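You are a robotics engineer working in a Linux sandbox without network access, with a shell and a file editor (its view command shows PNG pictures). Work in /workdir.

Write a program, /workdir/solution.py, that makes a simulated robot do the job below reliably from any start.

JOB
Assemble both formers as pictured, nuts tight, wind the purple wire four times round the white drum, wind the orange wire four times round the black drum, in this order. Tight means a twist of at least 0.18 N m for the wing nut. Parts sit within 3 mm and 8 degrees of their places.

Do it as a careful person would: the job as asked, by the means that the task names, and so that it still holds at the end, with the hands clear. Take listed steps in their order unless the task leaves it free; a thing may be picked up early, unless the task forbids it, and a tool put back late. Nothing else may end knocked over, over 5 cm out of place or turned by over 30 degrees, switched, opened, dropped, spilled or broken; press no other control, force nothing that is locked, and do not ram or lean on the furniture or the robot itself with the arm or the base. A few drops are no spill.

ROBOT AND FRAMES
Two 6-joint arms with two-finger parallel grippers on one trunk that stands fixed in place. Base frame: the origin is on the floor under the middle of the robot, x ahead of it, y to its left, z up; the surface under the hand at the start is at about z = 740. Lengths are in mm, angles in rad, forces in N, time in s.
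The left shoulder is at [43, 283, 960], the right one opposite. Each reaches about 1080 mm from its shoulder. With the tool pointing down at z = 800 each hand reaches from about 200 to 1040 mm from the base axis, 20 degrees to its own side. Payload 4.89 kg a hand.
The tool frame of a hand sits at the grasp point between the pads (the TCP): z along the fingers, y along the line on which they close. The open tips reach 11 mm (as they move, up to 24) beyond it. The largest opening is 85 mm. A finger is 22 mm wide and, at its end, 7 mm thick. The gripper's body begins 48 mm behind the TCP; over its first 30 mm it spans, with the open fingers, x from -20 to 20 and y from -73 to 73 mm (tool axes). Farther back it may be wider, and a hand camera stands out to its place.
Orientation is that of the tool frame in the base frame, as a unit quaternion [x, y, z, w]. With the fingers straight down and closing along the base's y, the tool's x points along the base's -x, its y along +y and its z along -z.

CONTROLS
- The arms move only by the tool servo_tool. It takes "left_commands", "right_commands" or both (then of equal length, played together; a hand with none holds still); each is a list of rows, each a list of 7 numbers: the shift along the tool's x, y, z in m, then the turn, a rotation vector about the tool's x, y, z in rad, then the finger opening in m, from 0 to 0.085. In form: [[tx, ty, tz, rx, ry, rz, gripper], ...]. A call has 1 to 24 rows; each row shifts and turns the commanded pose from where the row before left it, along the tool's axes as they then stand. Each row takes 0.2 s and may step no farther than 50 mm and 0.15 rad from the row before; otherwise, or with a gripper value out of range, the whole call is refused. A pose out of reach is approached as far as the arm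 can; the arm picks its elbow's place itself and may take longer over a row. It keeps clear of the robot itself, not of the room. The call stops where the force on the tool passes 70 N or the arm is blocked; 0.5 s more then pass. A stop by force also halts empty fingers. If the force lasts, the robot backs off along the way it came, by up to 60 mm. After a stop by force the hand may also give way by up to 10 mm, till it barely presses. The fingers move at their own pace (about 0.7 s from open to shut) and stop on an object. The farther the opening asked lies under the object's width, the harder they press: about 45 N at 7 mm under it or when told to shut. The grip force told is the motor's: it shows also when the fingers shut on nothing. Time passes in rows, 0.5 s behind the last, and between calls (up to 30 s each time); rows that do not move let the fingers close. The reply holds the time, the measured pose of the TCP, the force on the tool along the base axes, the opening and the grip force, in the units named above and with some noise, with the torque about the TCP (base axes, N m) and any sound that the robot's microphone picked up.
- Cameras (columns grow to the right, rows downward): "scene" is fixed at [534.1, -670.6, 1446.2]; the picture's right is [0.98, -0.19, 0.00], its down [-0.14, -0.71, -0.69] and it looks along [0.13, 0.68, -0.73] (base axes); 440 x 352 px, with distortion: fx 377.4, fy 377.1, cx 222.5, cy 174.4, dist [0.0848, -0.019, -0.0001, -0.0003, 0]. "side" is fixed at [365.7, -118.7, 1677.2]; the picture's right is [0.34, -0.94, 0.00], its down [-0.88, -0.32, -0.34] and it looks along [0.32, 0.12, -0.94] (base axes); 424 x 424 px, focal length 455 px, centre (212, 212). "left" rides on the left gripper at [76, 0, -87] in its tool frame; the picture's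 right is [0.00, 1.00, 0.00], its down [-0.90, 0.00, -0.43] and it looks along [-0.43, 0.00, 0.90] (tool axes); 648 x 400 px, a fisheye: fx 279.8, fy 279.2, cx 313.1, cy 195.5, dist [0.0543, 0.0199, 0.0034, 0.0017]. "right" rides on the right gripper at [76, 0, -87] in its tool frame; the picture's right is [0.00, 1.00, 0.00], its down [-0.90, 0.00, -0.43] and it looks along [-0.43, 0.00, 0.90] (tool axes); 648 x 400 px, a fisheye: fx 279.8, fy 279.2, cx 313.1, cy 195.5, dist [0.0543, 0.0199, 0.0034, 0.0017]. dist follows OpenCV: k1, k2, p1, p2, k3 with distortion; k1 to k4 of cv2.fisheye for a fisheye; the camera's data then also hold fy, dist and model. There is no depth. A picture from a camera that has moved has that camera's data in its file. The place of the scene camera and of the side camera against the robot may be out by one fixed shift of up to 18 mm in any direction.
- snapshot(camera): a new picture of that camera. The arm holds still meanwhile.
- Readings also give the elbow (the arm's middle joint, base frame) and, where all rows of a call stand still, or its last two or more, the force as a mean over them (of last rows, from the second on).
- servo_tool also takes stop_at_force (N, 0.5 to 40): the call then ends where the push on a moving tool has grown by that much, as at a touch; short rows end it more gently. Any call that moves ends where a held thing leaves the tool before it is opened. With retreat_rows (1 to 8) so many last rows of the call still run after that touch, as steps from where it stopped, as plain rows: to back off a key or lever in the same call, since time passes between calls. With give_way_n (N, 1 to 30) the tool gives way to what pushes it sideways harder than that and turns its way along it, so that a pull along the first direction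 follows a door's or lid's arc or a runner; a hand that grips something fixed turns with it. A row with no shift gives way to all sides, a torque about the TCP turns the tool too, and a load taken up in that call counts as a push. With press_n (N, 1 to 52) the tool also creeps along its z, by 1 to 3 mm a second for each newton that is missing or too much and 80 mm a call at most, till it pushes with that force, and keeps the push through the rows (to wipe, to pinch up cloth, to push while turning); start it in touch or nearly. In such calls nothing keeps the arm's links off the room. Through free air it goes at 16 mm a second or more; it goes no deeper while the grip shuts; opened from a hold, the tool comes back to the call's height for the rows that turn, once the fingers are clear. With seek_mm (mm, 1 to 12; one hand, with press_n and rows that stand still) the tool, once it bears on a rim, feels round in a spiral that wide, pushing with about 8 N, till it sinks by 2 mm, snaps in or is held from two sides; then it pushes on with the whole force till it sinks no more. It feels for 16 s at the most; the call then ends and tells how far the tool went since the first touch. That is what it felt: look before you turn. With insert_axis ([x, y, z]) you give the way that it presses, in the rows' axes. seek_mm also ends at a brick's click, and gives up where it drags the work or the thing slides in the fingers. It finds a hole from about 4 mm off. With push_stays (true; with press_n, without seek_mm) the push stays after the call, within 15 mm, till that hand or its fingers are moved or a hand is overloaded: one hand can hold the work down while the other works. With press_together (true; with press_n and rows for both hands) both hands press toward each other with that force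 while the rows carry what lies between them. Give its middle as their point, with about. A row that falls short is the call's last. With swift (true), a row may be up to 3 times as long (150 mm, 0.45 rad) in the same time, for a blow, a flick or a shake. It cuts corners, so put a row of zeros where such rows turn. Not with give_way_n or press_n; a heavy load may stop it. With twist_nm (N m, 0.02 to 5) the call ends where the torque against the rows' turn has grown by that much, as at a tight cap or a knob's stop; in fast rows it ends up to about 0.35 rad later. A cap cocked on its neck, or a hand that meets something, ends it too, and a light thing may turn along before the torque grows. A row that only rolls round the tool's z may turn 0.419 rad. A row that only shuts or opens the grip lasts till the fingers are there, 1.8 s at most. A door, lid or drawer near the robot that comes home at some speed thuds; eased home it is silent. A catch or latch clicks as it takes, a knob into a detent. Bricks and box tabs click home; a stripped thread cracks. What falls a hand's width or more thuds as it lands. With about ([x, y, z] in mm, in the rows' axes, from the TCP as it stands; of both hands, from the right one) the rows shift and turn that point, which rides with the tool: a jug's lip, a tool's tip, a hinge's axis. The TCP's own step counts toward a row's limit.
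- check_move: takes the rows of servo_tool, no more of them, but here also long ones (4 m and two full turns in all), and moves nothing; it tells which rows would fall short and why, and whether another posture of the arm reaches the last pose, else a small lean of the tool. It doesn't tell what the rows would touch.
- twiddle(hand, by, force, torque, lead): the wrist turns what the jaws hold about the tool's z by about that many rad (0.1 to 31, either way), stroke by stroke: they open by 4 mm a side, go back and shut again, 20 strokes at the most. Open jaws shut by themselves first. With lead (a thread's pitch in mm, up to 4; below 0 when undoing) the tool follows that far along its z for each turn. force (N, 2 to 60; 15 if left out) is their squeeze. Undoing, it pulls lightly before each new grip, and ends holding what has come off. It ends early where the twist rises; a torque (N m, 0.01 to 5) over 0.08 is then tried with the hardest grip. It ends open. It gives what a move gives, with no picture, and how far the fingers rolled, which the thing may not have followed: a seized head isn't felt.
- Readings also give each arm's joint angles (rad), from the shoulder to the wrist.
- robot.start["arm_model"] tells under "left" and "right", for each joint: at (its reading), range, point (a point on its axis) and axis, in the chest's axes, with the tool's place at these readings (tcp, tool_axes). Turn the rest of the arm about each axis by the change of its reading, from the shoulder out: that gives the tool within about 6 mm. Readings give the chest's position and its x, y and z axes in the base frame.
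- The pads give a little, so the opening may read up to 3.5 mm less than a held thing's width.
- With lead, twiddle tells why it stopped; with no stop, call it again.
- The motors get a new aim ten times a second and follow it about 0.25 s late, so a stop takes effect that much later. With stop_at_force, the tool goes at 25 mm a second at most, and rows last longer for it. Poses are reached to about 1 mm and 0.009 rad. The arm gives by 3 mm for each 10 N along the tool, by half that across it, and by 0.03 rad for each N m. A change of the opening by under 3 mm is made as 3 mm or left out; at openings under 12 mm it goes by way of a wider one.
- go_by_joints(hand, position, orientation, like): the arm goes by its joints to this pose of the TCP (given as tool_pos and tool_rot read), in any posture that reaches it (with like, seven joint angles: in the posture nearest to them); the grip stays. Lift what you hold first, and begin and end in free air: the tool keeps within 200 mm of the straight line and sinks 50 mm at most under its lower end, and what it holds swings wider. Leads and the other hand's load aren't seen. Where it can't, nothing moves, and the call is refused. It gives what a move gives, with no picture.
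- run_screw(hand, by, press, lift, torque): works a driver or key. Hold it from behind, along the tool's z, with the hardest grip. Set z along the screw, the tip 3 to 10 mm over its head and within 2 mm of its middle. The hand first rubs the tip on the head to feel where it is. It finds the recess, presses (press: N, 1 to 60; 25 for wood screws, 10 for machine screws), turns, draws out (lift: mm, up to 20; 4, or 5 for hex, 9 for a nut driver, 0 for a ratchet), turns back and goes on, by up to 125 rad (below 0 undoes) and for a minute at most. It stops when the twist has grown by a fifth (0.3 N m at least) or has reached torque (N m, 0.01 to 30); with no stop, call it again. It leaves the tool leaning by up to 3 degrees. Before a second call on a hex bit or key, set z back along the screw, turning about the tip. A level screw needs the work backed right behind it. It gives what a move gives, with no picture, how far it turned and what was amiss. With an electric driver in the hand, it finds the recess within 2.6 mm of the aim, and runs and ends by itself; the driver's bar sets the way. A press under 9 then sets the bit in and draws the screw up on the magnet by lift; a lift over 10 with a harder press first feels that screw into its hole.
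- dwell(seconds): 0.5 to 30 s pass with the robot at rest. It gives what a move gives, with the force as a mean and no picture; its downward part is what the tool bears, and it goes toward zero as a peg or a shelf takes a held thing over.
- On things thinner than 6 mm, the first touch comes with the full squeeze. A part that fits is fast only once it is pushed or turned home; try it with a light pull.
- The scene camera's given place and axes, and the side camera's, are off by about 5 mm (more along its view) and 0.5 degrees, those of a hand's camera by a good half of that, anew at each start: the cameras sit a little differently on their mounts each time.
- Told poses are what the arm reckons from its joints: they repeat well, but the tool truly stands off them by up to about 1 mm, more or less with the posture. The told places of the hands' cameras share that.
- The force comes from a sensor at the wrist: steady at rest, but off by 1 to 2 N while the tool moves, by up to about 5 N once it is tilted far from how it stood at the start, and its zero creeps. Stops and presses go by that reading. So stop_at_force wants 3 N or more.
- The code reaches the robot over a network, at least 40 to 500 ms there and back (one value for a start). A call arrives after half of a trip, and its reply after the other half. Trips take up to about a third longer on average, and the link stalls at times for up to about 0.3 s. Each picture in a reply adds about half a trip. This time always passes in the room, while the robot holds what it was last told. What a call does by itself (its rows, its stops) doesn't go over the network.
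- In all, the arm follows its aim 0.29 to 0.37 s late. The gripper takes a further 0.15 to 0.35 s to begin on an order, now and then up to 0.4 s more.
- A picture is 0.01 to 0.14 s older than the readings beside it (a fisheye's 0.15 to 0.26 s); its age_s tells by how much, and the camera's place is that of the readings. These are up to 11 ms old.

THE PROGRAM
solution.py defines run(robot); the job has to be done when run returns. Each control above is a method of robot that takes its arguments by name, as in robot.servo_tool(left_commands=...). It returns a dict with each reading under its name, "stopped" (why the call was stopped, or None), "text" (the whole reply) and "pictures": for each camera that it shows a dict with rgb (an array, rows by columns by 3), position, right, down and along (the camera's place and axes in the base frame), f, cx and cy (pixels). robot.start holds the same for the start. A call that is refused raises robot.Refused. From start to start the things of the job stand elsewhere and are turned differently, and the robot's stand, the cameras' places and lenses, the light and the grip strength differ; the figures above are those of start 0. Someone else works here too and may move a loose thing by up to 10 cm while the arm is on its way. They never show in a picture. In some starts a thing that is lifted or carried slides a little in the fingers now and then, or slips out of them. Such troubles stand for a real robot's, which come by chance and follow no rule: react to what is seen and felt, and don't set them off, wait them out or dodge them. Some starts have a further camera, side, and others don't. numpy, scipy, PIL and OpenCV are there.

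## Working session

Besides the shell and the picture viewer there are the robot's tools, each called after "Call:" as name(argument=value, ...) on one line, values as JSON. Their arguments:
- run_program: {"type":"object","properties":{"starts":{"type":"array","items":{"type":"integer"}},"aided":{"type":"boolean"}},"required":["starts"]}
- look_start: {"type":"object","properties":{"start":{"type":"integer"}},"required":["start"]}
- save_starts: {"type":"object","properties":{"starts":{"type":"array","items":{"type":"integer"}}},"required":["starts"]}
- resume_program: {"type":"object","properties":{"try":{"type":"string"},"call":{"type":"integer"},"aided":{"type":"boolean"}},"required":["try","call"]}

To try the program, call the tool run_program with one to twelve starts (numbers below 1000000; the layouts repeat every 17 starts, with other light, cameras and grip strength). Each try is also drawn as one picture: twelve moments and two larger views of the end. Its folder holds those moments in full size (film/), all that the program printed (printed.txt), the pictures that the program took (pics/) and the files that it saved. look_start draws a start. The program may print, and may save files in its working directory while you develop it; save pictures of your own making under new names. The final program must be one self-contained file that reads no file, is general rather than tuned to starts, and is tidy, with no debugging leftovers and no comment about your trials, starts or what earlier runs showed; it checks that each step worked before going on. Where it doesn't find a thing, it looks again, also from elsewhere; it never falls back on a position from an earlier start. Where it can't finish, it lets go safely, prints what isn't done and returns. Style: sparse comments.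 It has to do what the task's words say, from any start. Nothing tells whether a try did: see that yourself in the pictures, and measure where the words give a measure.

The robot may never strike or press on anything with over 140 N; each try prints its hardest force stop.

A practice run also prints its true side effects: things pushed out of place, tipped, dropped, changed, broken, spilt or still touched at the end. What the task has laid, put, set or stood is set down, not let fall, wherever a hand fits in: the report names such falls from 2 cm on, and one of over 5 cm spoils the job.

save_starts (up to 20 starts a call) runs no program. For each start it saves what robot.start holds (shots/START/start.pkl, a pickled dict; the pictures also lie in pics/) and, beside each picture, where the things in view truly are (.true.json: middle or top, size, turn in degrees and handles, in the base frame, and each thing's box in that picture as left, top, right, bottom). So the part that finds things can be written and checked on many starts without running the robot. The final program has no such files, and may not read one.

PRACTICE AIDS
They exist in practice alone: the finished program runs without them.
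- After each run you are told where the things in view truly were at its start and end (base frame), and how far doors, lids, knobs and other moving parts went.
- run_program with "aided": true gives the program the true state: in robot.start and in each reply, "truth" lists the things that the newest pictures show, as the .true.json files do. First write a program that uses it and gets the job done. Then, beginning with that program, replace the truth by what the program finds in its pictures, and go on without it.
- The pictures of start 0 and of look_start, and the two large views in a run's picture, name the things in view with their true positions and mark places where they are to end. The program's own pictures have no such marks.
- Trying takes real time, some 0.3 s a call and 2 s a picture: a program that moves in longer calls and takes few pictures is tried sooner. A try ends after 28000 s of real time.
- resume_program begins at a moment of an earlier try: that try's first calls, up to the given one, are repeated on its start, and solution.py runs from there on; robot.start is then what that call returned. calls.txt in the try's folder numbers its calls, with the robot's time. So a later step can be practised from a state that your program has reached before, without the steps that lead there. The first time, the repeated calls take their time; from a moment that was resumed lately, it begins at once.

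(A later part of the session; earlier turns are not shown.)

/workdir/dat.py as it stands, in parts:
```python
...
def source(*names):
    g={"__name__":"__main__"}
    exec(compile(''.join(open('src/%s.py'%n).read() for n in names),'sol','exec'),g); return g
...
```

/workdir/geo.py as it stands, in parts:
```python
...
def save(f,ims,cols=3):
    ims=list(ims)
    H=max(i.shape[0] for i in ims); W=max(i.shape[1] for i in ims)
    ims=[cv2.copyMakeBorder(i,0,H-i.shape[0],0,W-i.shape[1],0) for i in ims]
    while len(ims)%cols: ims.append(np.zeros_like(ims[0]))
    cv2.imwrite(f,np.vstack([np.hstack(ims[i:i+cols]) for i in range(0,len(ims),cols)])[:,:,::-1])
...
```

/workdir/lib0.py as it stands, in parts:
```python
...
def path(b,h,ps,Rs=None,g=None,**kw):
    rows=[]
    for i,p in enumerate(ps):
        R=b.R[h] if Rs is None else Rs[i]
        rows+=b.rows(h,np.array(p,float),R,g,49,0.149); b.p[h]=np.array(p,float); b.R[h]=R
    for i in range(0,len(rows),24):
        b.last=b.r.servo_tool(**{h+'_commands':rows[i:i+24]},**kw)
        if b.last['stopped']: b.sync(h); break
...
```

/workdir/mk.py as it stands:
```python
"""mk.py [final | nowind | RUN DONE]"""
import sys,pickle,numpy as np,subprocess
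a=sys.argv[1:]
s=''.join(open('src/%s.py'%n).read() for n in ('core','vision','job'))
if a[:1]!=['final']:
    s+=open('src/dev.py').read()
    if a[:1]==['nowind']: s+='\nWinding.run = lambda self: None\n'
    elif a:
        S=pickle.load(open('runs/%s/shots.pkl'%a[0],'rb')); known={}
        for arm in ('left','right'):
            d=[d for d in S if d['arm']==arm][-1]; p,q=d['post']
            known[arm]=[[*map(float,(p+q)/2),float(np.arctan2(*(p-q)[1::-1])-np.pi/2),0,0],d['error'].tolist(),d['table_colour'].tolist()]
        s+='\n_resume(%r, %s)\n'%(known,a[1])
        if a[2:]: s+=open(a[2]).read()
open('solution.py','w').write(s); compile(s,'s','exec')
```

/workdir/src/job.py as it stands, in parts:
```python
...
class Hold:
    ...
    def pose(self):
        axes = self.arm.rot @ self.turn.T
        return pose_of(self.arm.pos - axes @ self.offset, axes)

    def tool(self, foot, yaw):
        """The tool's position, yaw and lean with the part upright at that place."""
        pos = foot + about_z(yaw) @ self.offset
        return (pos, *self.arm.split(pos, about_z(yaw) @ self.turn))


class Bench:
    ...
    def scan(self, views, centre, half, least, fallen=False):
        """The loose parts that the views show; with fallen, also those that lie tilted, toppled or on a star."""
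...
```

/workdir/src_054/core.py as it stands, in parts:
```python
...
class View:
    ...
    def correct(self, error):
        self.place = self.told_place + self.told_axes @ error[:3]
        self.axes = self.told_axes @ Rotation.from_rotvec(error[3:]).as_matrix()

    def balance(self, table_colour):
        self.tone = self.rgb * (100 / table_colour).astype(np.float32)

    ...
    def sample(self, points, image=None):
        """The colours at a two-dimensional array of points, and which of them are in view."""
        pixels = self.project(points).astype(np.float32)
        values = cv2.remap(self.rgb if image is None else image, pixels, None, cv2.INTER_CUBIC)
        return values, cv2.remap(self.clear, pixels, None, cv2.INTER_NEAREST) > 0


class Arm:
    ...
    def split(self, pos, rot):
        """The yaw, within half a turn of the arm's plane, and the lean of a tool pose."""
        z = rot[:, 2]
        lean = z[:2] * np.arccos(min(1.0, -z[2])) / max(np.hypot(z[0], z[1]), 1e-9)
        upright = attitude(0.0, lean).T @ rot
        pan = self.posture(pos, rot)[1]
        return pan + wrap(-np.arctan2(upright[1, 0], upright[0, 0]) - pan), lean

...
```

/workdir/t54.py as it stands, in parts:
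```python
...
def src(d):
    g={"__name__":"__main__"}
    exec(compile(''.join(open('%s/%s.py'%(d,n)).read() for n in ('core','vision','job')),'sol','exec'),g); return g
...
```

Call:
run_program(starts=[340,1023,2044,3065,4086,5109,6130,7151])

```text
start 340: the program ran to its end; ended at 1008 s after 496 calls; force stops 0; side effects: none; picture: runs/057_start340/film.png
truly, at the start (base frame, mm): white drum middle [861.0, -91.0, 762.0], turned 79.0 degrees; keeper star middle [843.0, 103.0, 744.0], turned -88.0 degrees; black drum middle [856.0, 19.0, 762.0], turned -75.0 degrees; keeper star middle [838.0, -199.0, 744.0], turned 164.0 degrees; wing nut middle [629.0, -172.0, 750.0], turned 90.0 degrees; wing nut middle [558.0, -55.0, 750.0], turned 122.0 degrees; purple wire middle [659.0, 235.0, 741.0]; orange wire middle [662.0, -383.0, 741.0]
truly, at the end (base frame, mm): white drum middle [703.0, 35.0, 776.0], turned 90.0 degrees; keeper star middle [703.0, 35.0, 803.0], turned -90.0 degrees; black drum middle [703.0, -185.0, 776.0], turned -90.0 degrees; keeper star middle [703.0, -185.0, 803.0], turned -180.0 degrees; wing nut middle [703.0, -185.0, 818.0], turned 73.0 degrees; wing nut middle [703.0, 35.0, 818.0], turned -136.0 degrees; purple wire middle [713.0, 98.0, 753.0]; orange wire middle [728.0, -253.0, 759.0]

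start 1023: the program ran to its end; ended at 991 s after 497 calls; force stops 0; side effects: none; picture: runs/057_start1023/film.png
truly, at the start (base frame, mm): white drum middle [857.0, -82.0, 762.0], turned 81.0 degrees; keeper star middle [844.0, 180.0, 744.0], turned 87.0 degrees; black drum middle [871.0, 81.0, 762.0], turned 52.0 degrees; keeper star middle [832.0, -202.0, 744.0], turned 89.0 degrees; wing nut middle [594.0, -23.0, 750.0], turned 60.0 degrees; wing nut middle [791.0, -53.0, 750.0], turned 90.0 degrees; purple wire middle [659.0, 285.0, 741.0]; orange wire middle [662.0, -333.0, 741.0]
truly, at the end (base frame, mm): white drum middle [703.0, 85.0, 776.0], turned 90.0 degrees; keeper star middle [703.0, 84.0, 803.0], turned 90.0 degrees; black drum middle [703.0, -135.0, 776.0], turned 90.0 degrees; keeper star middle [703.0, -136.0, 803.0], turned 90.0 degrees; wing nut middle [703.0, 85.0, 818.0], turned 39.0 degrees; wing nut middle [703.0, -135.0, 818.0], turned -105.0 degrees; purple wire middle [715.0, 149.0, 758.0]; orange wire middle [719.0, -202.0, 756.0]
Trying again: the nut was not gripped well

start 2044: the program ran to its end; ended at 1319 s after 641 calls; force stops 0; side effects: former drum black on the floor; picture: runs/057_start2044/film.png
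truly, at the start (base frame, mm): white drum middle [891.0, -148.0, 762.0], turned -178.0 degrees; keeper star middle [932.0, 183.0, 744.0], turned -177.0 degrees; black drum middle [904.0, -6.0, 762.0], turned -91.0 degrees; keeper star middle [932.0, -249.0, 744.0], turned 174.0 degrees; wing nut middle [727.0, 31.0, 750.0], turned 117.0 degrees; wing nut middle [665.0, -51.0, 750.0], turned -25.0 degrees; purple wire middle [759.0, 235.0, 741.0]; orange wire middle [762.0, -383.0, 741.0]
truly, at the end (base frame, mm): white drum middle [803.0, 35.0, 777.0], turned -179.0 degrees; keeper star middle [932.0, 183.0, 744.0], turned -177.0 degrees; black drum middle [-590.0, -694.0, 21.0], turned -1.0 degrees; keeper star middle [932.0, -249.0, 744.0], turned 174.0 degrees; wing nut middle [727.0, 31.0, 750.0], turned 117.0 degrees; wing nut middle [665.0, -51.0, 750.0], turned -25.0 degrees; purple wire middle [759.0, 235.0, 741.0]; orange wire middle [762.0, -383.0, 741.0]
Trying again: what the right hand held slipped out
Trying again: what the right hand held slipped out
Trying again: what the right hand held slipped out
Trying again: what the right hand held slipped out
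Trying again: no black drum was found
Trying again: no black drum was found
Trying again: what the right hand held slipped out
Trying again: no black drum was found
Trying again: no black drum was found
Trying again: no black drum was found
Trying again: no black drum was found
Trying again: no black drum was found
Trying again: no black drum was found
Trying again: no black drum was found
Trying again: no black drum was found
Stopped: the black drum could not be put on the small former
Not done: the black drum of the small former; the star of the large former; the star of the small former; the nut of the large former; the nut of the small former; winding the purple wire; winding the orange wire

start 3065: the program ran to its end; ended at 1456 s after 645 calls; force stops 0; side effects: none; picture: runs/057_start3065/film.png
truly, at the start (base frame, mm): white drum middle [801.0, -135.0, 762.0], turned -22.0 degrees; keeper star middle [840.0, 165.0, 744.0], turned -162.0 degrees; black drum middle [619.0, -215.0, 762.0], turned 128.0 degrees; keeper star middle [860.0, -281.0, 744.0], turned -33.0 degrees; wing nut middle [789.0, 1.0, 750.0], turned 53.0 degrees; wing nut middle [611.0, -112.0, 750.0], turned 29.0 degrees; purple wire middle [659.0, 235.0, 741.0]; orange wire middle [662.0, -383.0, 741.0]
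truly, at the end (base frame, mm): white drum middle [703.0, 35.0, 776.0], turned 1.0 degrees; keeper star middle [703.0, 35.0, 803.0], turned 180.0 degrees; black drum middle [703.0, -185.0, 776.0], turned 90.0 degrees; keeper star middle [703.0, -185.0, 803.0], turned 0.0 degrees; wing nut middle [703.0, 35.0, 818.0], turned 39.0 degrees; wing nut middle [703.0, -185.0, 818.0], turned 74.0 degrees; purple wire middle [715.0, 99.0, 753.0]; orange wire middle [719.0, -252.0, 756.0]
Trying again: what the left hand held slipped out
Trying again: what the left hand held slipped out
Trying again: what the left hand held slipped out

start 4086: the program ran to its end; ended at 1116 s after 519 calls; force stops 0; side effects: none; picture: runs/057_start4086/film.png
truly, at the start (base frame, mm): white drum middle [960.0, -16.0, 762.0], turned 121.0 degrees; keeper star middle [952.0, 141.0, 744.0], turned 23.0 degrees; black drum middle [884.0, 44.0, 762.0], turned -174.0 degrees; keeper star middle [924.0, -126.0, 744.0], turned -56.0 degrees; wing nut middle [731.0, -7.0, 750.0], turned -67.0 degrees; wing nut middle [705.0, -127.0, 750.0], turned 18.0 degrees; purple wire middle [759.0, 285.0, 741.0]; orange wire middle [762.0, -333.0, 741.0]
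truly, at the end (base frame, mm): white drum middle [803.0, 84.0, 776.0], turned -180.0 degrees; keeper star middle [803.0, 84.0, 803.0], turned 0.0 degrees; black drum middle [803.0, -135.0, 776.0], turned 180.0 degrees; keeper star middle [803.0, -135.0, 803.0], turned -90.0 degrees; wing nut middle [803.0, 85.0, 818.0], turned 42.0 degrees; wing nut middle [803.0, -135.0, 818.0], turned 70.0 degrees; purple wire middle [813.0, 148.0, 759.0]; orange wire middle [819.0, -202.0, 754.0]

start 5109: the program ran to its end; ended at 1040 s after 566 calls; force stops 0; side effects: none; picture: runs/057_start5109/film.png
truly, at the start (base frame, mm): white drum middle [716.0, -177.0, 762.0], turned -89.0 degrees; keeper star middle [918.0, 92.0, 744.0], turned 1.0 degrees; black drum middle [970.0, -35.0, 762.0], turned -126.0 degrees; keeper star middle [913.0, -218.0, 744.0], turned 125.0 degrees; wing nut middle [693.0, -35.0, 750.0], turned 98.0 degrees; wing nut middle [642.0, -124.0, 750.0], turned -83.0 degrees; purple wire middle [759.0, 235.0, 741.0]; orange wire middle [762.0, -383.0, 741.0]
truly, at the end (base frame, mm): white drum middle [803.0, 35.0, 776.0], turned 0.0 degrees; keeper star middle [803.0, 34.0, 803.0], turned 0.0 degrees; black drum middle [803.0, -186.0, 776.0], turned -180.0 degrees; keeper star middle [803.0, -185.0, 803.0], turned 90.0 degrees; wing nut middle [803.0, 35.0, 818.0], turned -142.0 degrees; wing nut middle [803.0, -185.0, 818.0], turned -109.0 degrees; purple wire middle [820.0, 97.0, 757.0]; orange wire middle [820.0, -253.0, 756.0]
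Trying again: what the left hand held slipped out

start 6130: the program ran to its end; ended at 1038 s after 517 calls; force stops 0; side effects: none; picture: runs/057_start6130/film.png
truly, at the start (base frame, mm): white drum middle [877.0, -371.0, 762.0], turned 25.0 degrees; keeper star middle [832.0, -123.0, 744.0], turned 108.0 degrees; black drum middle [911.0, 175.0, 762.0], turned 10.0 degrees; keeper star middle [804.0, -235.0, 744.0], turned -46.0 degrees; wing nut middle [566.0, -31.0, 750.0], turned 85.0 degrees; wing nut middle [619.0, -52.0, 750.0], turned -113.0 degrees; purple wire middle [659.0, 235.0, 741.0]; orange wire middle [662.0, -383.0, 741.0]
truly, at the end (base frame, mm): white drum middle [703.0, 35.0, 776.0], turned 0.0 degrees; keeper star middle [703.0, 35.0, 803.0], turned 90.0 degrees; black drum middle [703.0, -185.0, 776.0], turned 0.0 degrees; keeper star middle [703.0, -185.0, 803.0], turned 0.0 degrees; wing nut middle [703.0, 35.0, 818.0], turned -141.0 degrees; wing nut middle [703.0, -185.0, 818.0], turned -105.0 degrees; purple wire middle [708.0, 88.0, 763.0]; orange wire middle [718.0, -251.0, 752.0]
Trying again: the black drum was not gripped well

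start 7151: the program ran to its end; ended at 926 s after 506 calls; force stops 0; side effects: none; picture: runs/057_start7151/film.png
truly, at the start (base frame, mm): white drum middle [823.0, 23.0, 762.0], turned -173.0 degrees; keeper star middle [810.0, 131.0, 744.0], turned 110.0 degrees; black drum middle [798.0, -153.0, 762.0], turned -75.0 degrees; keeper star middle [859.0, -289.0, 744.0], turned 130.0 degrees; wing nut middle [624.0, -111.0, 750.0], turned -132.0 degrees; wing nut middle [616.0, -23.0, 750.0], turned 51.0 degrees; purple wire middle [659.0, 285.0, 741.0]; orange wire middle [662.0, -333.0, 741.0]
truly, at the end (base frame, mm): white drum middle [703.0, 84.0, 776.0], turned -180.0 degrees; keeper star middle [703.0, 85.0, 803.0], turned 90.0 degrees; black drum middle [703.0, -135.0, 776.0], turned -90.0 degrees; keeper star middle [703.0, -135.0, 803.0], turned 90.0 degrees; wing nut middle [703.0, -135.0, 818.0], turned -110.0 degrees; wing nut middle [703.0, 85.0, 818.0], turned 40.0 degrees; purple wire middle [713.0, 148.0, 753.0]; orange wire middle [720.0, -202.0, 756.0]
Trying again: the nut was not found on the stud
```

```bash
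cd /workdir; ls runs/057_start2044/pics | grep png | tr '\n' ' ' | cut -c1-1500; echo; head -c 600 runs/057_start2044/calls.txt; python mk.py nowind
```

```text
000_left.png 000_right.png 000_scene.png 000_side.png 004_left.png 008_left.png 011_left.png 015_left.png 019_left.png 023_left.png 026_left.png 030_left.png 035_right.png 039_right.png 043_right.png 046_right.png 050_right.png 054_right.png 057_right.png 061_right.png 065_right.png 077_right.png 081_right.png 084_right.png 088_right.png 091_right.png 096_left.png 100_left.png 103_left.png 106_left.png 110_left.png 115_right.png 131_left.png 139_left.png 147_left.png 150_left.png 166_right.png 177_right.png 180_right.png 184_right.png 187_right.png 190_right.png 193_right.png 196_right.png 201_left.png 204_left.png 207_left.png 210_left.png 214_left.png 219_right.png 230_right.png 233_right.png 236_right.png 239_right.png 242_right.png 245_right.png 249_right.png 253_left.png 256_left.png 259_left.png 262_left.png 266_left.png 271_right.png 281_right.png 285_right.png 288_right.png 291_right.png 294_right.png 297_right.png 300_right.png 305_left.png 308_left.png 311_left.png 314_left.png 317_left.png 323_left.png 326_left.png 329_left.png 332_left.png 335_left.png 340_right.png 343_right.png 346_right.png 349_right.png 353_right.png 359_right.png 362_right.png 365_right.png 368_right.png 372_right.png 376_left.png 380_left.png 383_left.png 386_left.png 389_left.png 394_right.png 406_right.png 409_right.png 420_right.png 423_right.png 426_right.png 429_right.png 432_right.png 437_left.png 440_left.png 443_left.png 446_left.png 449_left.png 454_left.png 458_left.png 461_left.pn

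1 1.9 s servo_tool
2 3.5 s servo_tool
3 4.7 s dwell
4 4.8 s snapshot
5 7.7 s servo_tool
6 8.9 s dwell
7 9.1 s snapshot
8 10.8 s servo_tool
9 11.9 s dwell
10 12.1 s snapshot
11 13.9 s servo_tool
12 15.1 s dwell
13 15.3 s snapshot
14 19.2 s servo_tool
15 20.4 s dwell
16 20.6 s snapshot
17 23.6 s servo_tool
18 24.8 s dwell
19 25.0 s snapshot
20 28.5 s servo_tool
21 29.7 s dwell
22 29.9 s snapshot
23 32.9 s servo_tool
24 34.1 s dwell
25 34.3 s snapshot
26 39.1 s servo_tool
27 42.0 s servo_tool
28 43.2 s dwell
29 43.4 s snapshot
30 47.3 s servo_tool
31 48.5 s dwell
32 48.7 s snapshot
33 51.4 s serv
```

View /workdir/runs/057_start2044/film.png

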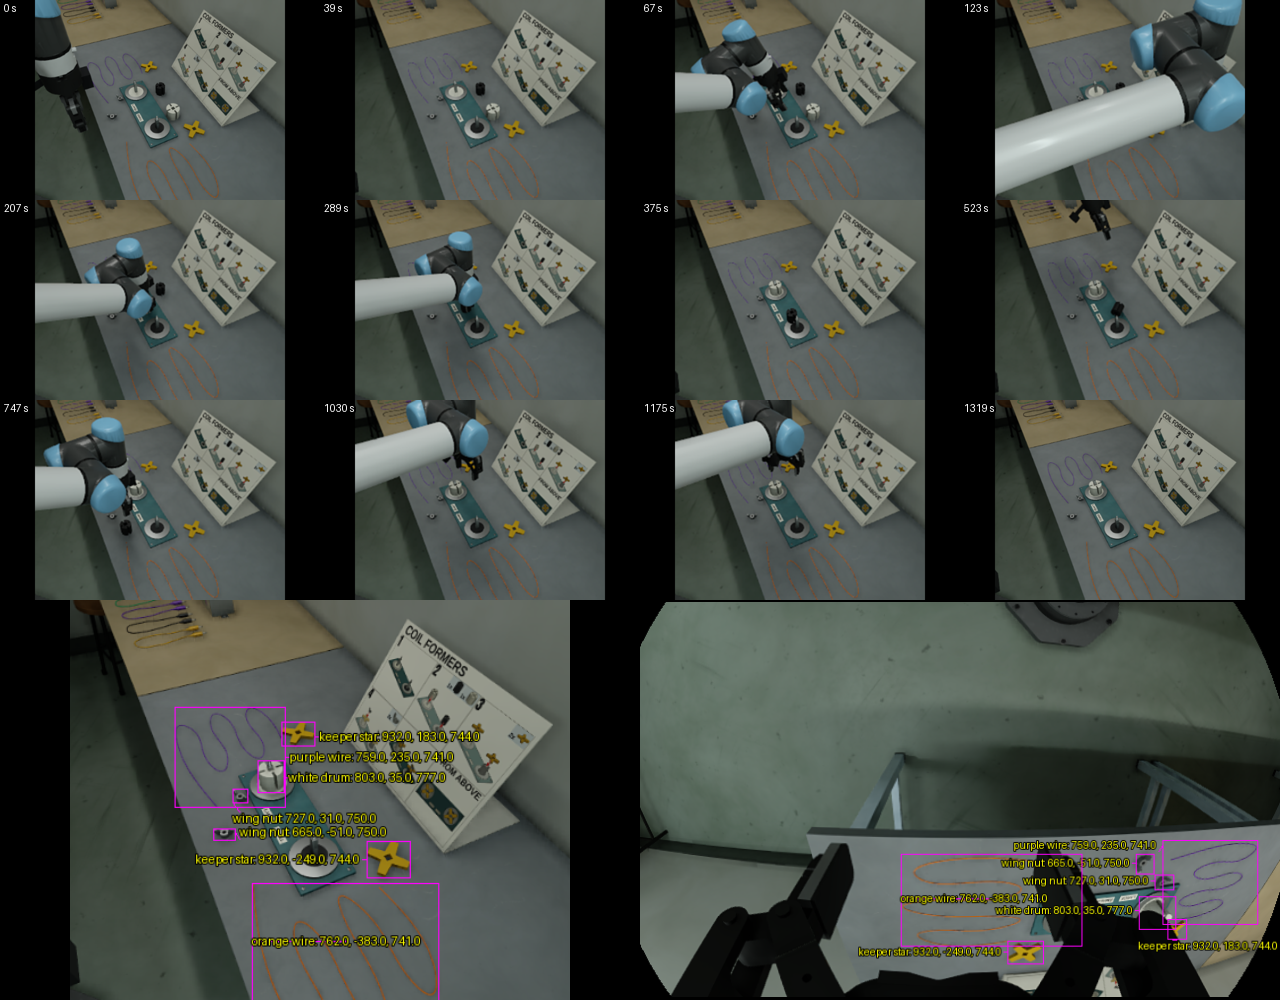

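Call:
run_program(starts=[2044], aided=true)

```text
start 2044: the program ran to its end; ended at 622 s after 304 calls; force stops 0; side effects: none; picture: runs/058_start2044/film.png
truly, at the start (base frame, mm): white drum middle [891.0, -148.0, 762.0], turned -178.0 degrees; keeper star middle [932.0, 183.0, 744.0], turned -177.0 degrees; black drum middle [904.0, -6.0, 762.0], turned -91.0 degrees; keeper star middle [932.0, -249.0, 744.0], turned 174.0 degrees; wing nut middle [727.0, 31.0, 750.0], turned 117.0 degrees; wing nut middle [665.0, -51.0, 750.0], turned -25.0 degrees; purple wire middle [759.0, 235.0, 741.0]; orange wire middle [762.0, -383.0, 741.0]
truly, at the end (base frame, mm): white drum middle [803.0, 35.0, 776.0], turned -180.0 degrees; keeper star middle [803.0, 35.0, 803.0], turned 180.0 degrees; black drum middle [803.0, -185.0, 776.0], turned -90.0 degrees; keeper star middle [802.0, -185.0, 803.0], turned 180.0 degrees; wing nut middle [803.0, 35.0, 818.0], turned -142.0 degrees; wing nut middle [803.0, -185.0, 818.0], turned 76.0 degrees; purple wire middle [759.0, 235.0, 741.0]; orange wire middle [762.0, -383.0, 741.0]
ended at 622 s
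```

```bash
cd /workdir && cat runs/058_start2044/printed.txt; sed -n '163,183p;215,234p;267,286p;390,412p' runs/057_start2044/calls.txt | tr '\n' ';'; cat > pz.py <<'E'
"""pz.py RUN cols x y half idx...: plan-like zooms from the try's own pictures"""
import sys,glob,json,numpy as np,cv2
from PIL import Image
def load(run,i):
    f=glob.glob('runs/%s/pics/%03d_*.png'%(run,i))[0]; return np.array(Image.open(f).convert('RGB')),json.load(open(f[:-3]+'json'))
def proj(c,P):
    q=(P-np.array(c['position']))@np.array([c[a] for a in ('right','down','along')]).T; r=np.hypot(q[...,0],q[...,1])+1e-9; t=np.arctan2(r,q[...,2]); k=c['dist']
    s=t*(1+t**2*(k[0]+t**2*(k[1]+t**2*(k[2]+t**2*k[3]))))/r
    return (np.array([c['cx'],c['cy']])+np.array([c['f'],c['fy']])*q[...,:2]*s[...,None]).astype(np.float32)
def zoom(run,i,ctr,half,n=400,gamma=.6):
    im,c=load(run,i); z=ctr-np.array(c['position']); z/=np.linalg.norm(z); y=np.cross(z,np.array(c['right'])); y/=np.linalg.norm(y); x=np.cross(y,z)
    a=np.linspace(-half,half,n); P=ctr+a[None,:,None]*x+a[:,None,None]*y
    out=(255*(cv2.remap(im,proj(c,P),None,cv2.INTER_CUBIC)/255.)**gamma).astype(np.uint8)
    cv2.putText(out,'%s:%d'%(run.split('start')[1],i),(4,16),0,0.5,(255,255,0),1); return out
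def sheet(ims,n):
    while len(ims)%n: ims.append(0*ims[0])
    Image.fromarray(np.vstack([np.hstack(ims[i:i+n]) for i in range(0,len(ims),n)])).save('v/a.png')
if __name__=='__main__':
    run,n,x,y,h=sys.argv[1],int(sys.argv[2]),*map(float,sys.argv[3:6])
    sheet([zoom(run,int(i),np.array([x,y,770.]),h) for i in sys.argv[6:]],n)
E
python pz.py 057_start2044 5 803 -130 130 166 177 180 196 219 230 233 249 271 281 285 300 353 372 394 406 409
```

```text
ended at 622 s
163 319.2 s dwell;164 319.4 s snapshot;165 321.8 s servo_tool;166 323.0 s dwell;167 323.2 s snapshot;168 326.8 s servo_tool;169 330.4 s servo_tool;170 331.6 s dwell;171 331.8 s snapshot;172 333.4 s servo_tool;173 334.6 s dwell;174 334.8 s snapshot;175 337.5 s servo_tool;176 338.7 s dwell;177 338.9 s snapshot;178 341.6 s servo_tool;179 342.8 s dwell;180 343.0 s snapshot;181 346.3 s servo_tool;182 347.5 s dwell;183 347.7 s snapshot;215 420.8 s snapshot;216 425.1 s servo_tool;217 428.8 s servo_tool;218 429.9 s dwell;219 430.1 s snapshot;220 431.8 s servo_tool;221 433.0 s dwell;222 433.2 s snapshot;223 435.9 s servo_tool;224 437.1 s dwell;225 437.2 s snapshot;226 440.1 s servo_tool;227 441.2 s dwell;228 441.4 s snapshot;229 444.9 s servo_tool;230 446.1 s dwell;231 446.3 s snapshot;232 469.2 s servo_tool;233 473.2 s servo_tool;234 474.4 s dwell;267 523.4 s snapshot;268 525.9 s servo_tool;269 527.1 s dwell;270 527.2 s snapshot;271 530.0 s servo_tool;272 531.1 s dwell;273 531.3 s snapshot;274 534.0 s servo_tool;275 535.2 s dwell;276 535.4 s snapshot;277 537.9 s servo_tool;278 539.1 s dwell;279 539.3 s snapshot;280 556.6 s dwell;281 557.8 s dwell;282 561.0 s servo_tool;283 562.2 s dwell;284 562.4 s snapshot;285 564.9 s servo_tool;286 566.1 s dwell;390 786.6 s servo_tool;391 787.8 s dwell;392 788.0 s snapshot;393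 789.9 s servo_tool;394 791.0 s dwell;395 791.2 s snapshot;396 793.1 s servo_tool;397 794.3 s dwell;398 794.5 s snapshot;399 796.4 s servo_tool;400 797.5 s dwell;401 797.7 s snapshot;402 800.2 s servo_tool;403 801.4 s dwell;404 801.5 s snapshot;405 822.9 s dwell;406 824.1 s dwell;407 826.5 s servo_tool;408 827.6 s dwell;409 827.8 s snapshot;410 829.5 s servo_tool;411 830.7 s dwell;412 830.9 s snapshot;
```

View /workdir/v/a.png

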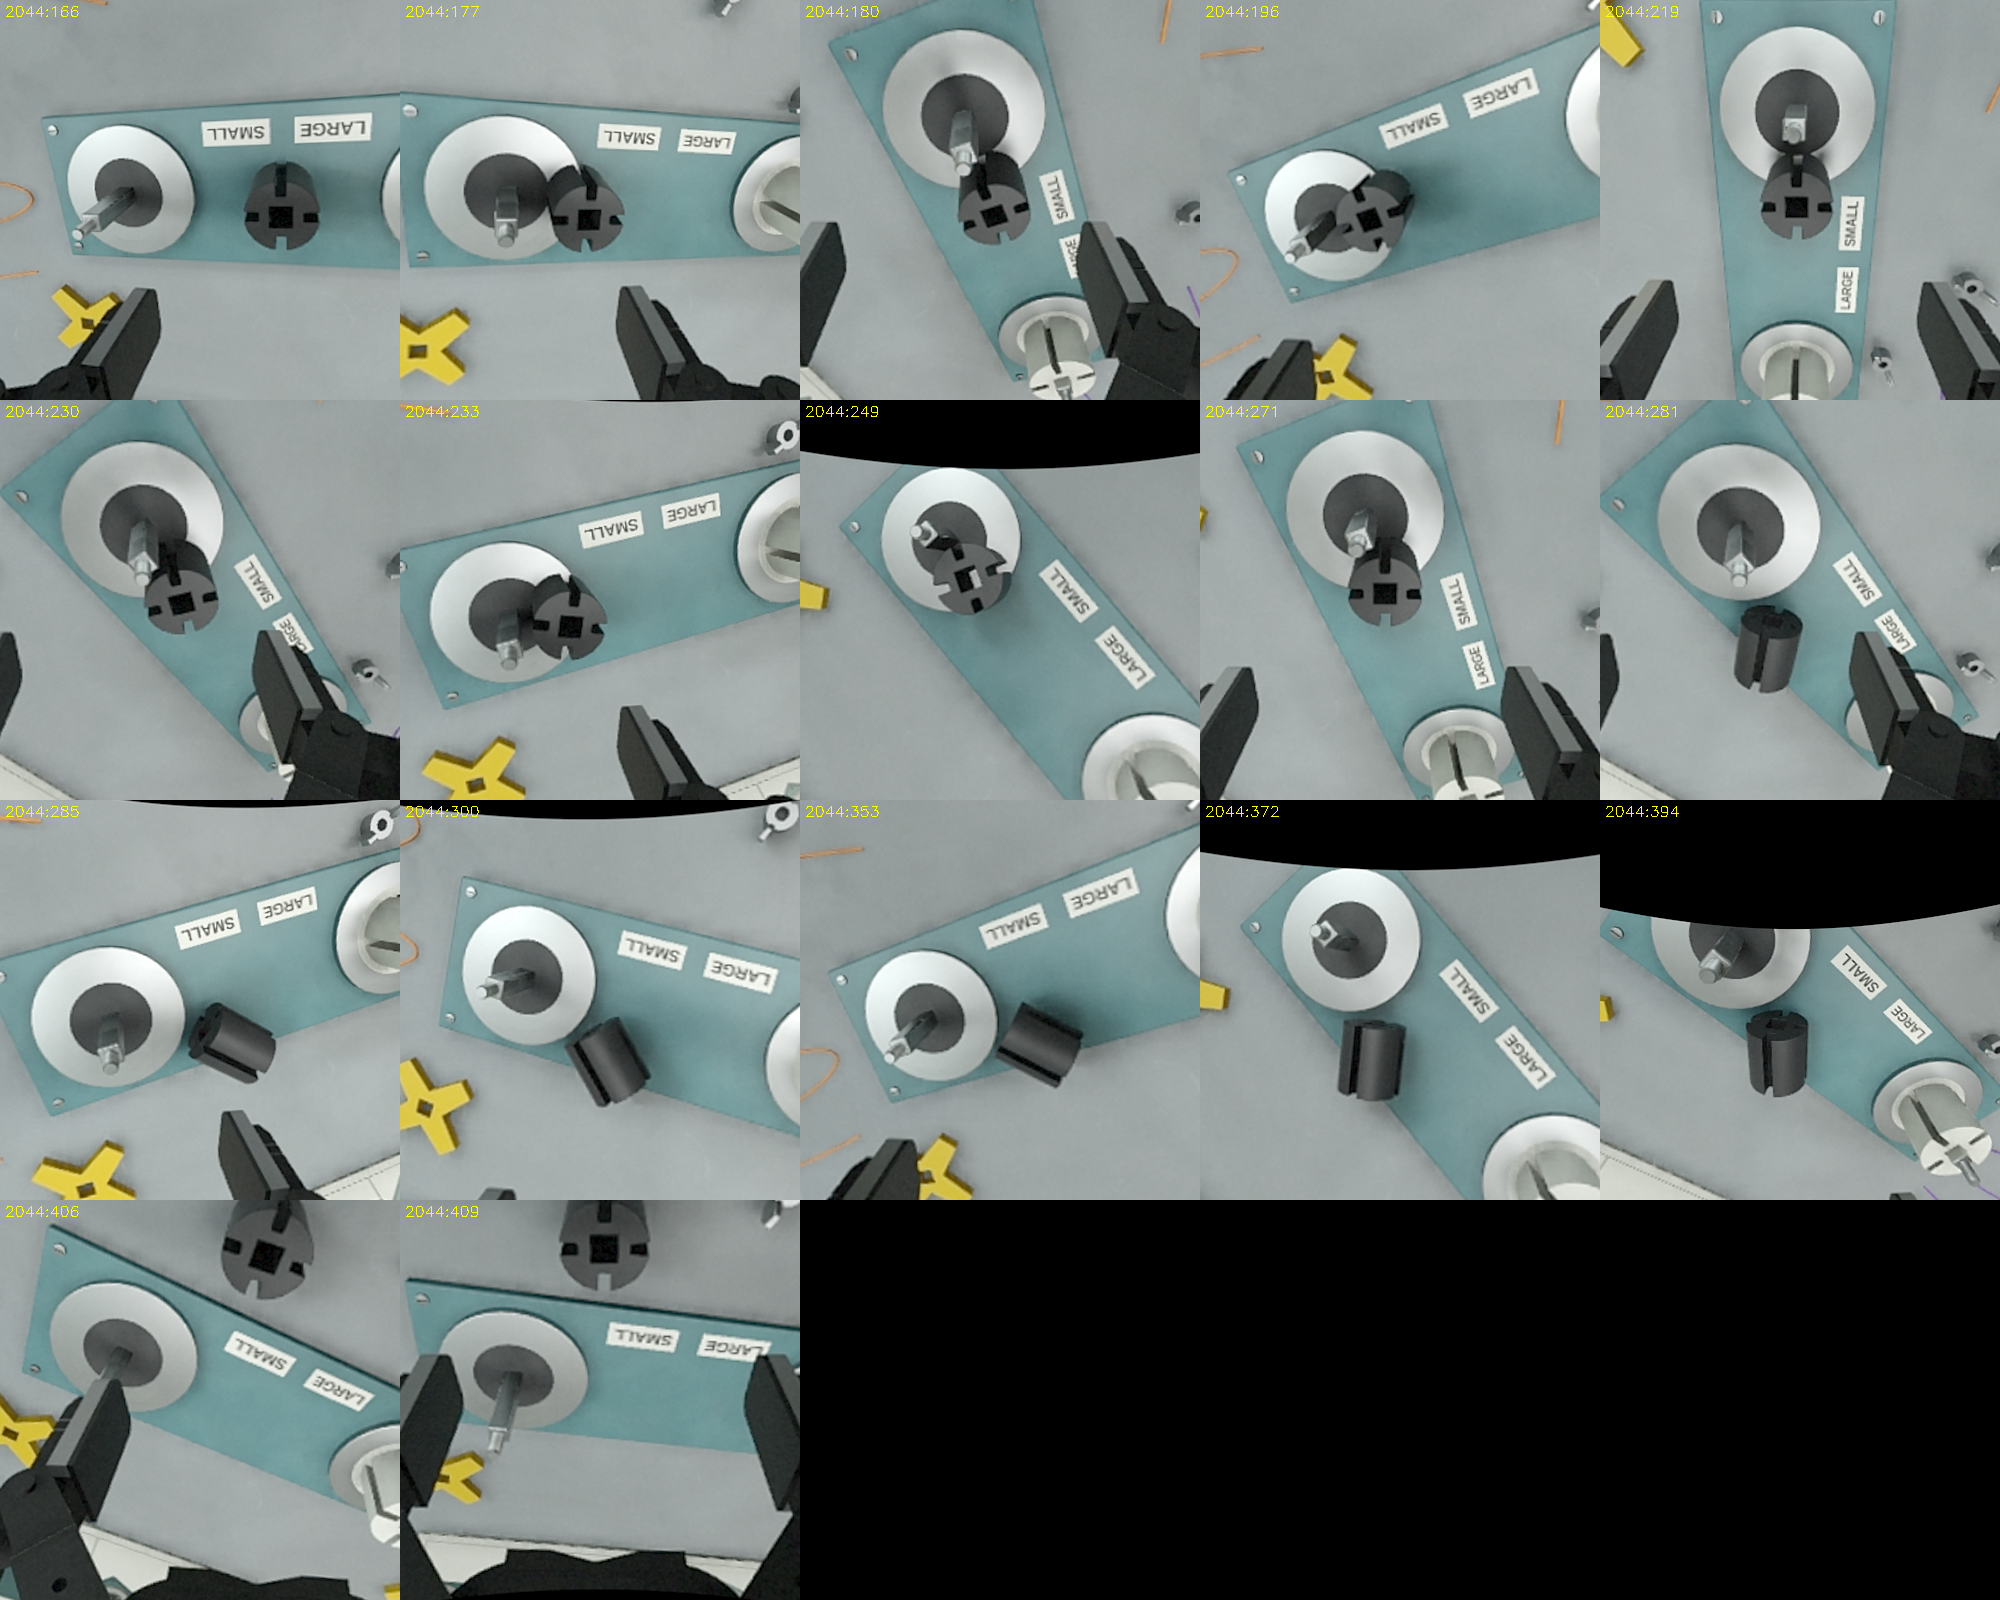

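```bash
cd /workdir && cat > fin.py <<'E'
"""views of a try of the final build, calibrated anew from its pictures"""
from dat import *
import json,os
from PIL import Image
np.set_printoptions(precision=2,suppress=True,linewidth=200)
class R: start=pickle.load(open('shots/0/start.pkl','rb'))
def files(run): return [f for f in sorted(glob.glob('runs/%s/pics/*.png'%run),key=lambda f:int(os.path.basename(f).split('_')[0])) if not os.path.basename(f).startswith('000')]
def number(f): return int(os.path.basename(f).split('_')[0])
def hand(f): return f[:-4].split('_')[-1]
def one(g,f,arm,gap=85.):
    c=json.load(open(f[:-3]+'json')); c['rgb']=np.array(Image.open(f).convert('RGB')); a=np.arcsin(0.432)
    C=np.array([c[k] for k in ('right','down','along')]).T; T=np.array([[0,1,0],[-np.cos(a),0,-np.sin(a)],[-np.sin(a),0,np.cos(a)]]).T
    arm.rot=C@T.T; arm.pos=np.array(c['position'])-arm.rot@arm.CAMERA; arm.gap=gap
    return g['View'](c,arm)
def bench(g,run):
    b=g['Bench'](R); F=files(run); W=[]
    for arm in b.arms:
        V=[one(g,f,arm) for f in [f for f in F if hand(f)==arm.name][:8]]
        plate=g['find_plate'](V[:1],740.); plate,share,err=g['fit'](V,g['red'],g['plate_outline'],plate,np.array([20,20,3,.1,0,0]),(9,5,3,1.5,1),np.zeros(6))
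        c,s=V[0].sample(g['plan'](plate,(150,330),5.,plate[2])); b.plates[arm],arm.camera_error,arm.table_colour=plate,err,np.median(c[s],0)
        for v in V: v.correct(err); v.balance(arm.table_colour)
        W+=V
    b.table=np.mean([p[2] for p in b.plates.values()]); b.leaflet=g['find_leaflet'](W,b.plate); return b
def between(g,b,run,lo,hi): return [one(g,f,b.arms[hand(f)=='right']) for f in files(run) if lo<=number(f)<=hi]
E
cat > t55.py <<'E'
from fin import *
g=source('core','vision','job'); run='057_start2044'; b=bench(g,run); b.formers[0].mounted.append(g['WHITE'])
_r=g['refine']
def refine(views,kind,pose,*a,**k):
    r=_r(views,kind,pose,*a,**k)
    if kind.sort is g['BLACK'] and np.hypot(*(pose[:2]-(845,-115)))<50: print('   ',kind.name,len(views),pose,'->',r[0],'%.2f'%r[1])
    return r
g['refine']=refine
for lo,hi in ((288,317),(323,353),(359,389)):
    V=between(g,b,run,lo,hi); print(len(V),[(p.kind.name,p.pose) for p in b.scan(V,b.plate[:2]+(40,0),(300,560),0.42,fallen=True) if p.kind.sort is g['BLACK']])
E
python t55.py
```

```text
    black drum 9 [ 839.85 -117.73  747.28    0.      0.      0.  ] -> [ 840.21 -118.46  747.28   -0.05    0.      0.  ] 0.34
    black drum 9 [ 840.21 -118.46  747.28   -0.05    0.      0.  ] -> [835.04 -99.68 749.88  -0.04   0.42   0.15] 0.40
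10 []
    black drum 6 [ 811.35 -107.23  747.28    0.52    0.      0.  ] -> [ 811.03 -107.74  747.28    0.6     0.      0.  ] 0.36
    black drum 6 [ 811.03 -107.74  747.28    0.6     0.      0.  ] -> [ 812.81 -106.21  743.5     0.72    0.06   -0.06] 0.38
    black drum 6 [830.85 -87.73 747.28   1.15   0.     0.  ] -> [831.07 -88.16 747.28   1.21   0.     0.  ] 0.36
    black drum 6 [831.07 -88.16 747.28   1.21   0.     0.  ] -> [837.52 -97.22 748.09   1.16  -0.18   0.12] 0.36
    black drum 7 [ 839.85 -117.73  747.28    0.      0.      0.  ] -> [ 840.36 -117.92  747.28   -0.05    0.      0.  ] 0.33
    black drum 7 [ 840.36 -117.92  747.28   -0.05    0.      0.  ] -> [ 832.97 -101.01  748.44    0.07    0.41    0.17] 0.40
    toppled black drum 7 [ 827.85 -101.23  747.28    0.      0.      0.  ] -> [ 840.69 -104.02  743.74    0.08    0.     -0.19] 0.26
    toppled black drum 7 [ 827.85 -101.23  747.28    0.52    0.      0.  ] -> [ 831.22 -106.6   747.53    0.43    0.      0.24] 0.24
    toppled black drum 7 [ 827.85 -101.23  747.28    1.05    0.      0.  ] -> [ 832.28 -108.61  745.48    0.91    0.      0.06] 0.30
    toppled black drum 7 [ 827.85 -101.23  747.28    1.57    0.      0.  ] -> [ 831.26 -108.23  742.98    1.64    0.     -0.07] 0.33
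    toppled black drum 7 [ 827.85 -101.23  747.28    2.09    0.      0.  ] -> [ 830.34 -104.14  746.32    2.09    0.     -0.33] 0.25
    toppled black drum 7 [ 827.85 -101.23  747.28    2.62    0.      0.  ] -> [ 831.15 -102.4   749.96    2.63    0.     -0.28] 0.25
10 []
    black drum 8 [ 839.85 -120.73  747.28    1.36    0.      0.  ] -> [ 840.43 -121.31  747.28    1.39    0.      0.  ] 0.30
    black drum 8 [ 840.43 -121.31  747.28    1.39    0.      0.  ] -> [ 843.   -121.4   746.88    1.15   -0.02   -0.04] 0.31
    toppled black drum 8 [ 830.85 -116.23  747.28    0.      0.      0.  ] -> [ 835.12 -115.59  742.82   -0.03    0.      0.16] 0.22
    toppled black drum 8 [ 830.85 -116.23  747.28    0.52    0.      0.  ] -> [ 838.79 -112.92  747.25    0.74    0.      0.02] 0.81
    toppled black drum 8 [ 830.85 -116.23  747.28    1.05    0.      0.  ] -> [ 842.52 -110.44  745.59    0.89    0.     -0.21] 0.53
    toppled black drum 8 [ 830.85 -116.23  747.28    1.57    0.      0.  ] -> [ 833.68 -109.67  741.61    1.61    0.     -0.21] 0.24
    toppled black drum 8 [ 830.85 -116.23  747.28    2.09    0.      0.  ] -> [ 833.3  -111.62  743.85    2.01    0.     -0.17] 0.23
    toppled black drum 8 [ 830.85 -116.23  747.28    2.62    0.      0.  ] -> [ 833.66 -111.63  742.5     2.3     0.     -0.34] 0.26
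10 [('toppled black drum', array([ 838.79, -112.92,  747.25,    0.74,    0.  ,    0.02]))]
```

```bash
cd /workdir && ls && cp -rn src src_057; wc -l src/*.py && cat mk.py && cat pz.py && cat fin.py && cat t55.py
```

```text
__pycache__
cal.pkl
crop.py
dat.py
fin.py
geo.py
inhand.pkl
layouts.pkl
lg.sh
lib0.py
mk.py
mkx.py
mos.py
n1.py
n2.py
pics
pz.py
runs
sh.py
shots
slip.py
solution.py
src
src_040
src_044
src_046
src_054
src_before_lying
start0
t1.py
t10.py
t11.py
t12.py
t13.py
t14.py
t15.py
t16.py
t17.py
t18.py
t19.py
t2.py
t20.py
t21.py
t22.py
t23.py
t24.py
t25.py
t26.py
t27.py
t3.py
t30.py
t31.py
t32.py
t33.py
t4.py
t40.py
t41.py
t42.py
t43.py
t44.py
t44a.txt
t45.py
t46.py
t47.py
t48.py
t49.py
t5.py
t50.py
t51.py
t52.py
t53.py
t54.py
t55.py
t6.py
t7.py
t8.py
t9.py
tg.py
top.py
v
ws.py
x0.py
x1.py
x110.py
x114.py
x2.py
x234.py
x3.py
x4.py
x5.py
xdrop.py
xlib.py
z.py
zf.py
zt.py
  250 src/core.py
  157 src/dev.py
  818 src/job.py
  511 src/vision.py
 1736 total
"""mk.py [final | nowind | RUN DONE]"""
import sys,pickle,numpy as np,subprocess
a=sys.argv[1:]
s=''.join(open('src/%s.py'%n).read() for n in ('core','vision','job'))
if a[:1]!=['final']:
    s+=open('src/dev.py').read()
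    if a[:1]==['nowind']: s+='\nWinding.run = lambda self: None\n'
    elif a:
        S=pickle.load(open('runs/%s/shots.pkl'%a[0],'rb')); known={}
        for arm in ('left','right'):
            d=[d for d in S if d['arm']==arm][-1]; p,q=d['post']
            known[arm]=[[*map(float,(p+q)/2),float(np.arctan2(*(p-q)[1::-1])-np.pi/2),0,0],d['error'].tolist(),d['table_colour'].tolist()]
        s+='\n_resume(%r, %s)\n'%(known,a[1])
        if a[2:]: s+=open(a[2]).read()
open('solution.py','w').write(s); compile(s,'s','exec')
"""pz.py RUN cols x y half idx...: plan-like zooms from the try's own pictures"""
import sys,glob,json,numpy as np,cv2
from PIL import Image
def load(run,i):
    f=glob.glob('runs/%s/pics/%03d_*.png'%(run,i))[0]; return np.array(Image.open(f).convert('RGB')),json.load(open(f[:-3]+'json'))
def proj(c,P):
    q=(P-np.array(c['position']))@np.array([c[a] for a in ('right','down','along')]).T; r=np.hypot(q[...,0],q[...,1])+1e-9; t=np.arctan2(r,q[...,2]); k=c['dist']
    s=t*(1+t**2*(k[0]+t**2*(k[1]+t**2*(k[2]+t**2*k[3]))))/r
    return (np.array([c['cx'],c['cy']])+np.array([c['f'],c['fy']])*q[...,:2]*s[...,None]).astype(np.float32)
def zoom(run,i,ctr,half,n=400,gamma=.6):
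    im,c=load(run,i); z=ctr-np.array(c['position']); z/=np.linalg.norm(z); y=np.cross(z,np.array(c['right'])); y/=np.linalg.norm(y); x=np.cross(y,z)
    a=np.linspace(-half,half,n); P=ctr+a[None,:,None]*x+a[:,None,None]*y
    out=(255*(cv2.remap(im,proj(c,P),None,cv2.INTER_CUBIC)/255.)**gamma).astype(np.uint8)
    cv2.putText(out,'%s:%d'%(run.split('start')[1],i),(4,16),0,0.5,(255,255,0),1); return out
def sheet(ims,n):
    while len(ims)%n: ims.append(0*ims[0])
    Image.fromarray(np.vstack([np.hstack(ims[i:i+n]) for i in range(0,len(ims),n)])).save('v/a.png')
if __name__=='__main__':
    run,n,x,y,h=sys.argv[1],int(sys.argv[2]),*map(float,sys.argv[3:6])
    sheet([zoom(run,int(i),np.array([x,y,770.]),h) for i in sys.argv[6:]],n)
"""views of a try of the final build, calibrated anew from its pictures"""
from dat import *
import json,os
from PIL import Image
np.set_printoptions(precision=2,suppress=True,linewidth=200)
class R: start=pickle.load(open('shots/0/start.pkl','rb'))
def files(run): return [f for f in sorted(glob.glob('runs/%s/pics/*.png'%run),key=lambda f:int(os.path.basename(f).split('_')[0])) if not os.path.basename(f).startswith('000')]
def number(f): return int(os.path.basename(f).split('_')[0])
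def hand(f): return f[:-4].split('_')[-1]
def one(g,f,arm,gap=85.):
    c=json.load(open(f[:-3]+'json')); c['rgb']=np.array(Image.open(f).convert('RGB')); a=np.arcsin(0.432)
    C=np.array([c[k] for k in ('right','down','along')]).T; T=np.array([[0,1,0],[-np.cos(a),0,-np.sin(a)],[-np.sin(a),0,np.cos(a)]]).T
    arm.rot=C@T.T; arm.pos=np.array(c['position'])-arm.rot@arm.CAMERA; arm.gap=gap
    return g['View'](c,arm)
def bench(g,run):
    b=g['Bench'](R); F=files(run); W=[]
    for arm in b.arms:
        V=[one(g,f,arm) for f in [f for f in F if hand(f)==arm.name][:8]]
        plate=g['find_plate'](V[:1],740.); plate,share,err=g['fit'](V,g['red'],g['plate_outline'],plate,np.array([20,20,3,.1,0,0]),(9,5,3,1.5,1),np.zeros(6))
        c,s=V[0].sample(g['plan'](plate,(150,330),5.,plate[2])); b.plates[arm],arm.camera_error,arm.table_colour=plate,err,np.median(c[s],0)
        for v in V: v.correct(err); v.balance(arm.table_colour)
        W+=V
    b.table=np.mean([p[2] for p in b.plates.values()]); b.leaflet=g['find_leaflet'](W,b.plate); return b
def between(g,b,run,lo,hi): return [one(g,f,b.arms[hand(f)=='right']) for f in files(run) if lo<=number(f)<=hi]
from fin import *
g=source('core','vision','job'); run='057_start2044'; b=bench(g,run); b.formers[0].mounted.append(g['WHITE'])
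_r=g['refine']
def refine(views,kind,pose,*a,**k):
    r=_r(views,kind,pose,*a,**k)
    if kind.sort is g['BLACK'] and np.hypot(*(pose[:2]-(845,-115)))<50: print('   ',kind.name,len(views),pose,'->',r[0],'%.2f'%r[1])
    return r
g['refine']=refine
for lo,hi in ((288,317),(323,353),(359,389)):
    V=between(g,b,run,lo,hi); print(len(V),[(p.kind.name,p.pose) for p in b.scan(V,b.plate[:2]+(40,0),(300,560),0.42,fallen=True) if p.kind.sort is g['BLACK']])
```

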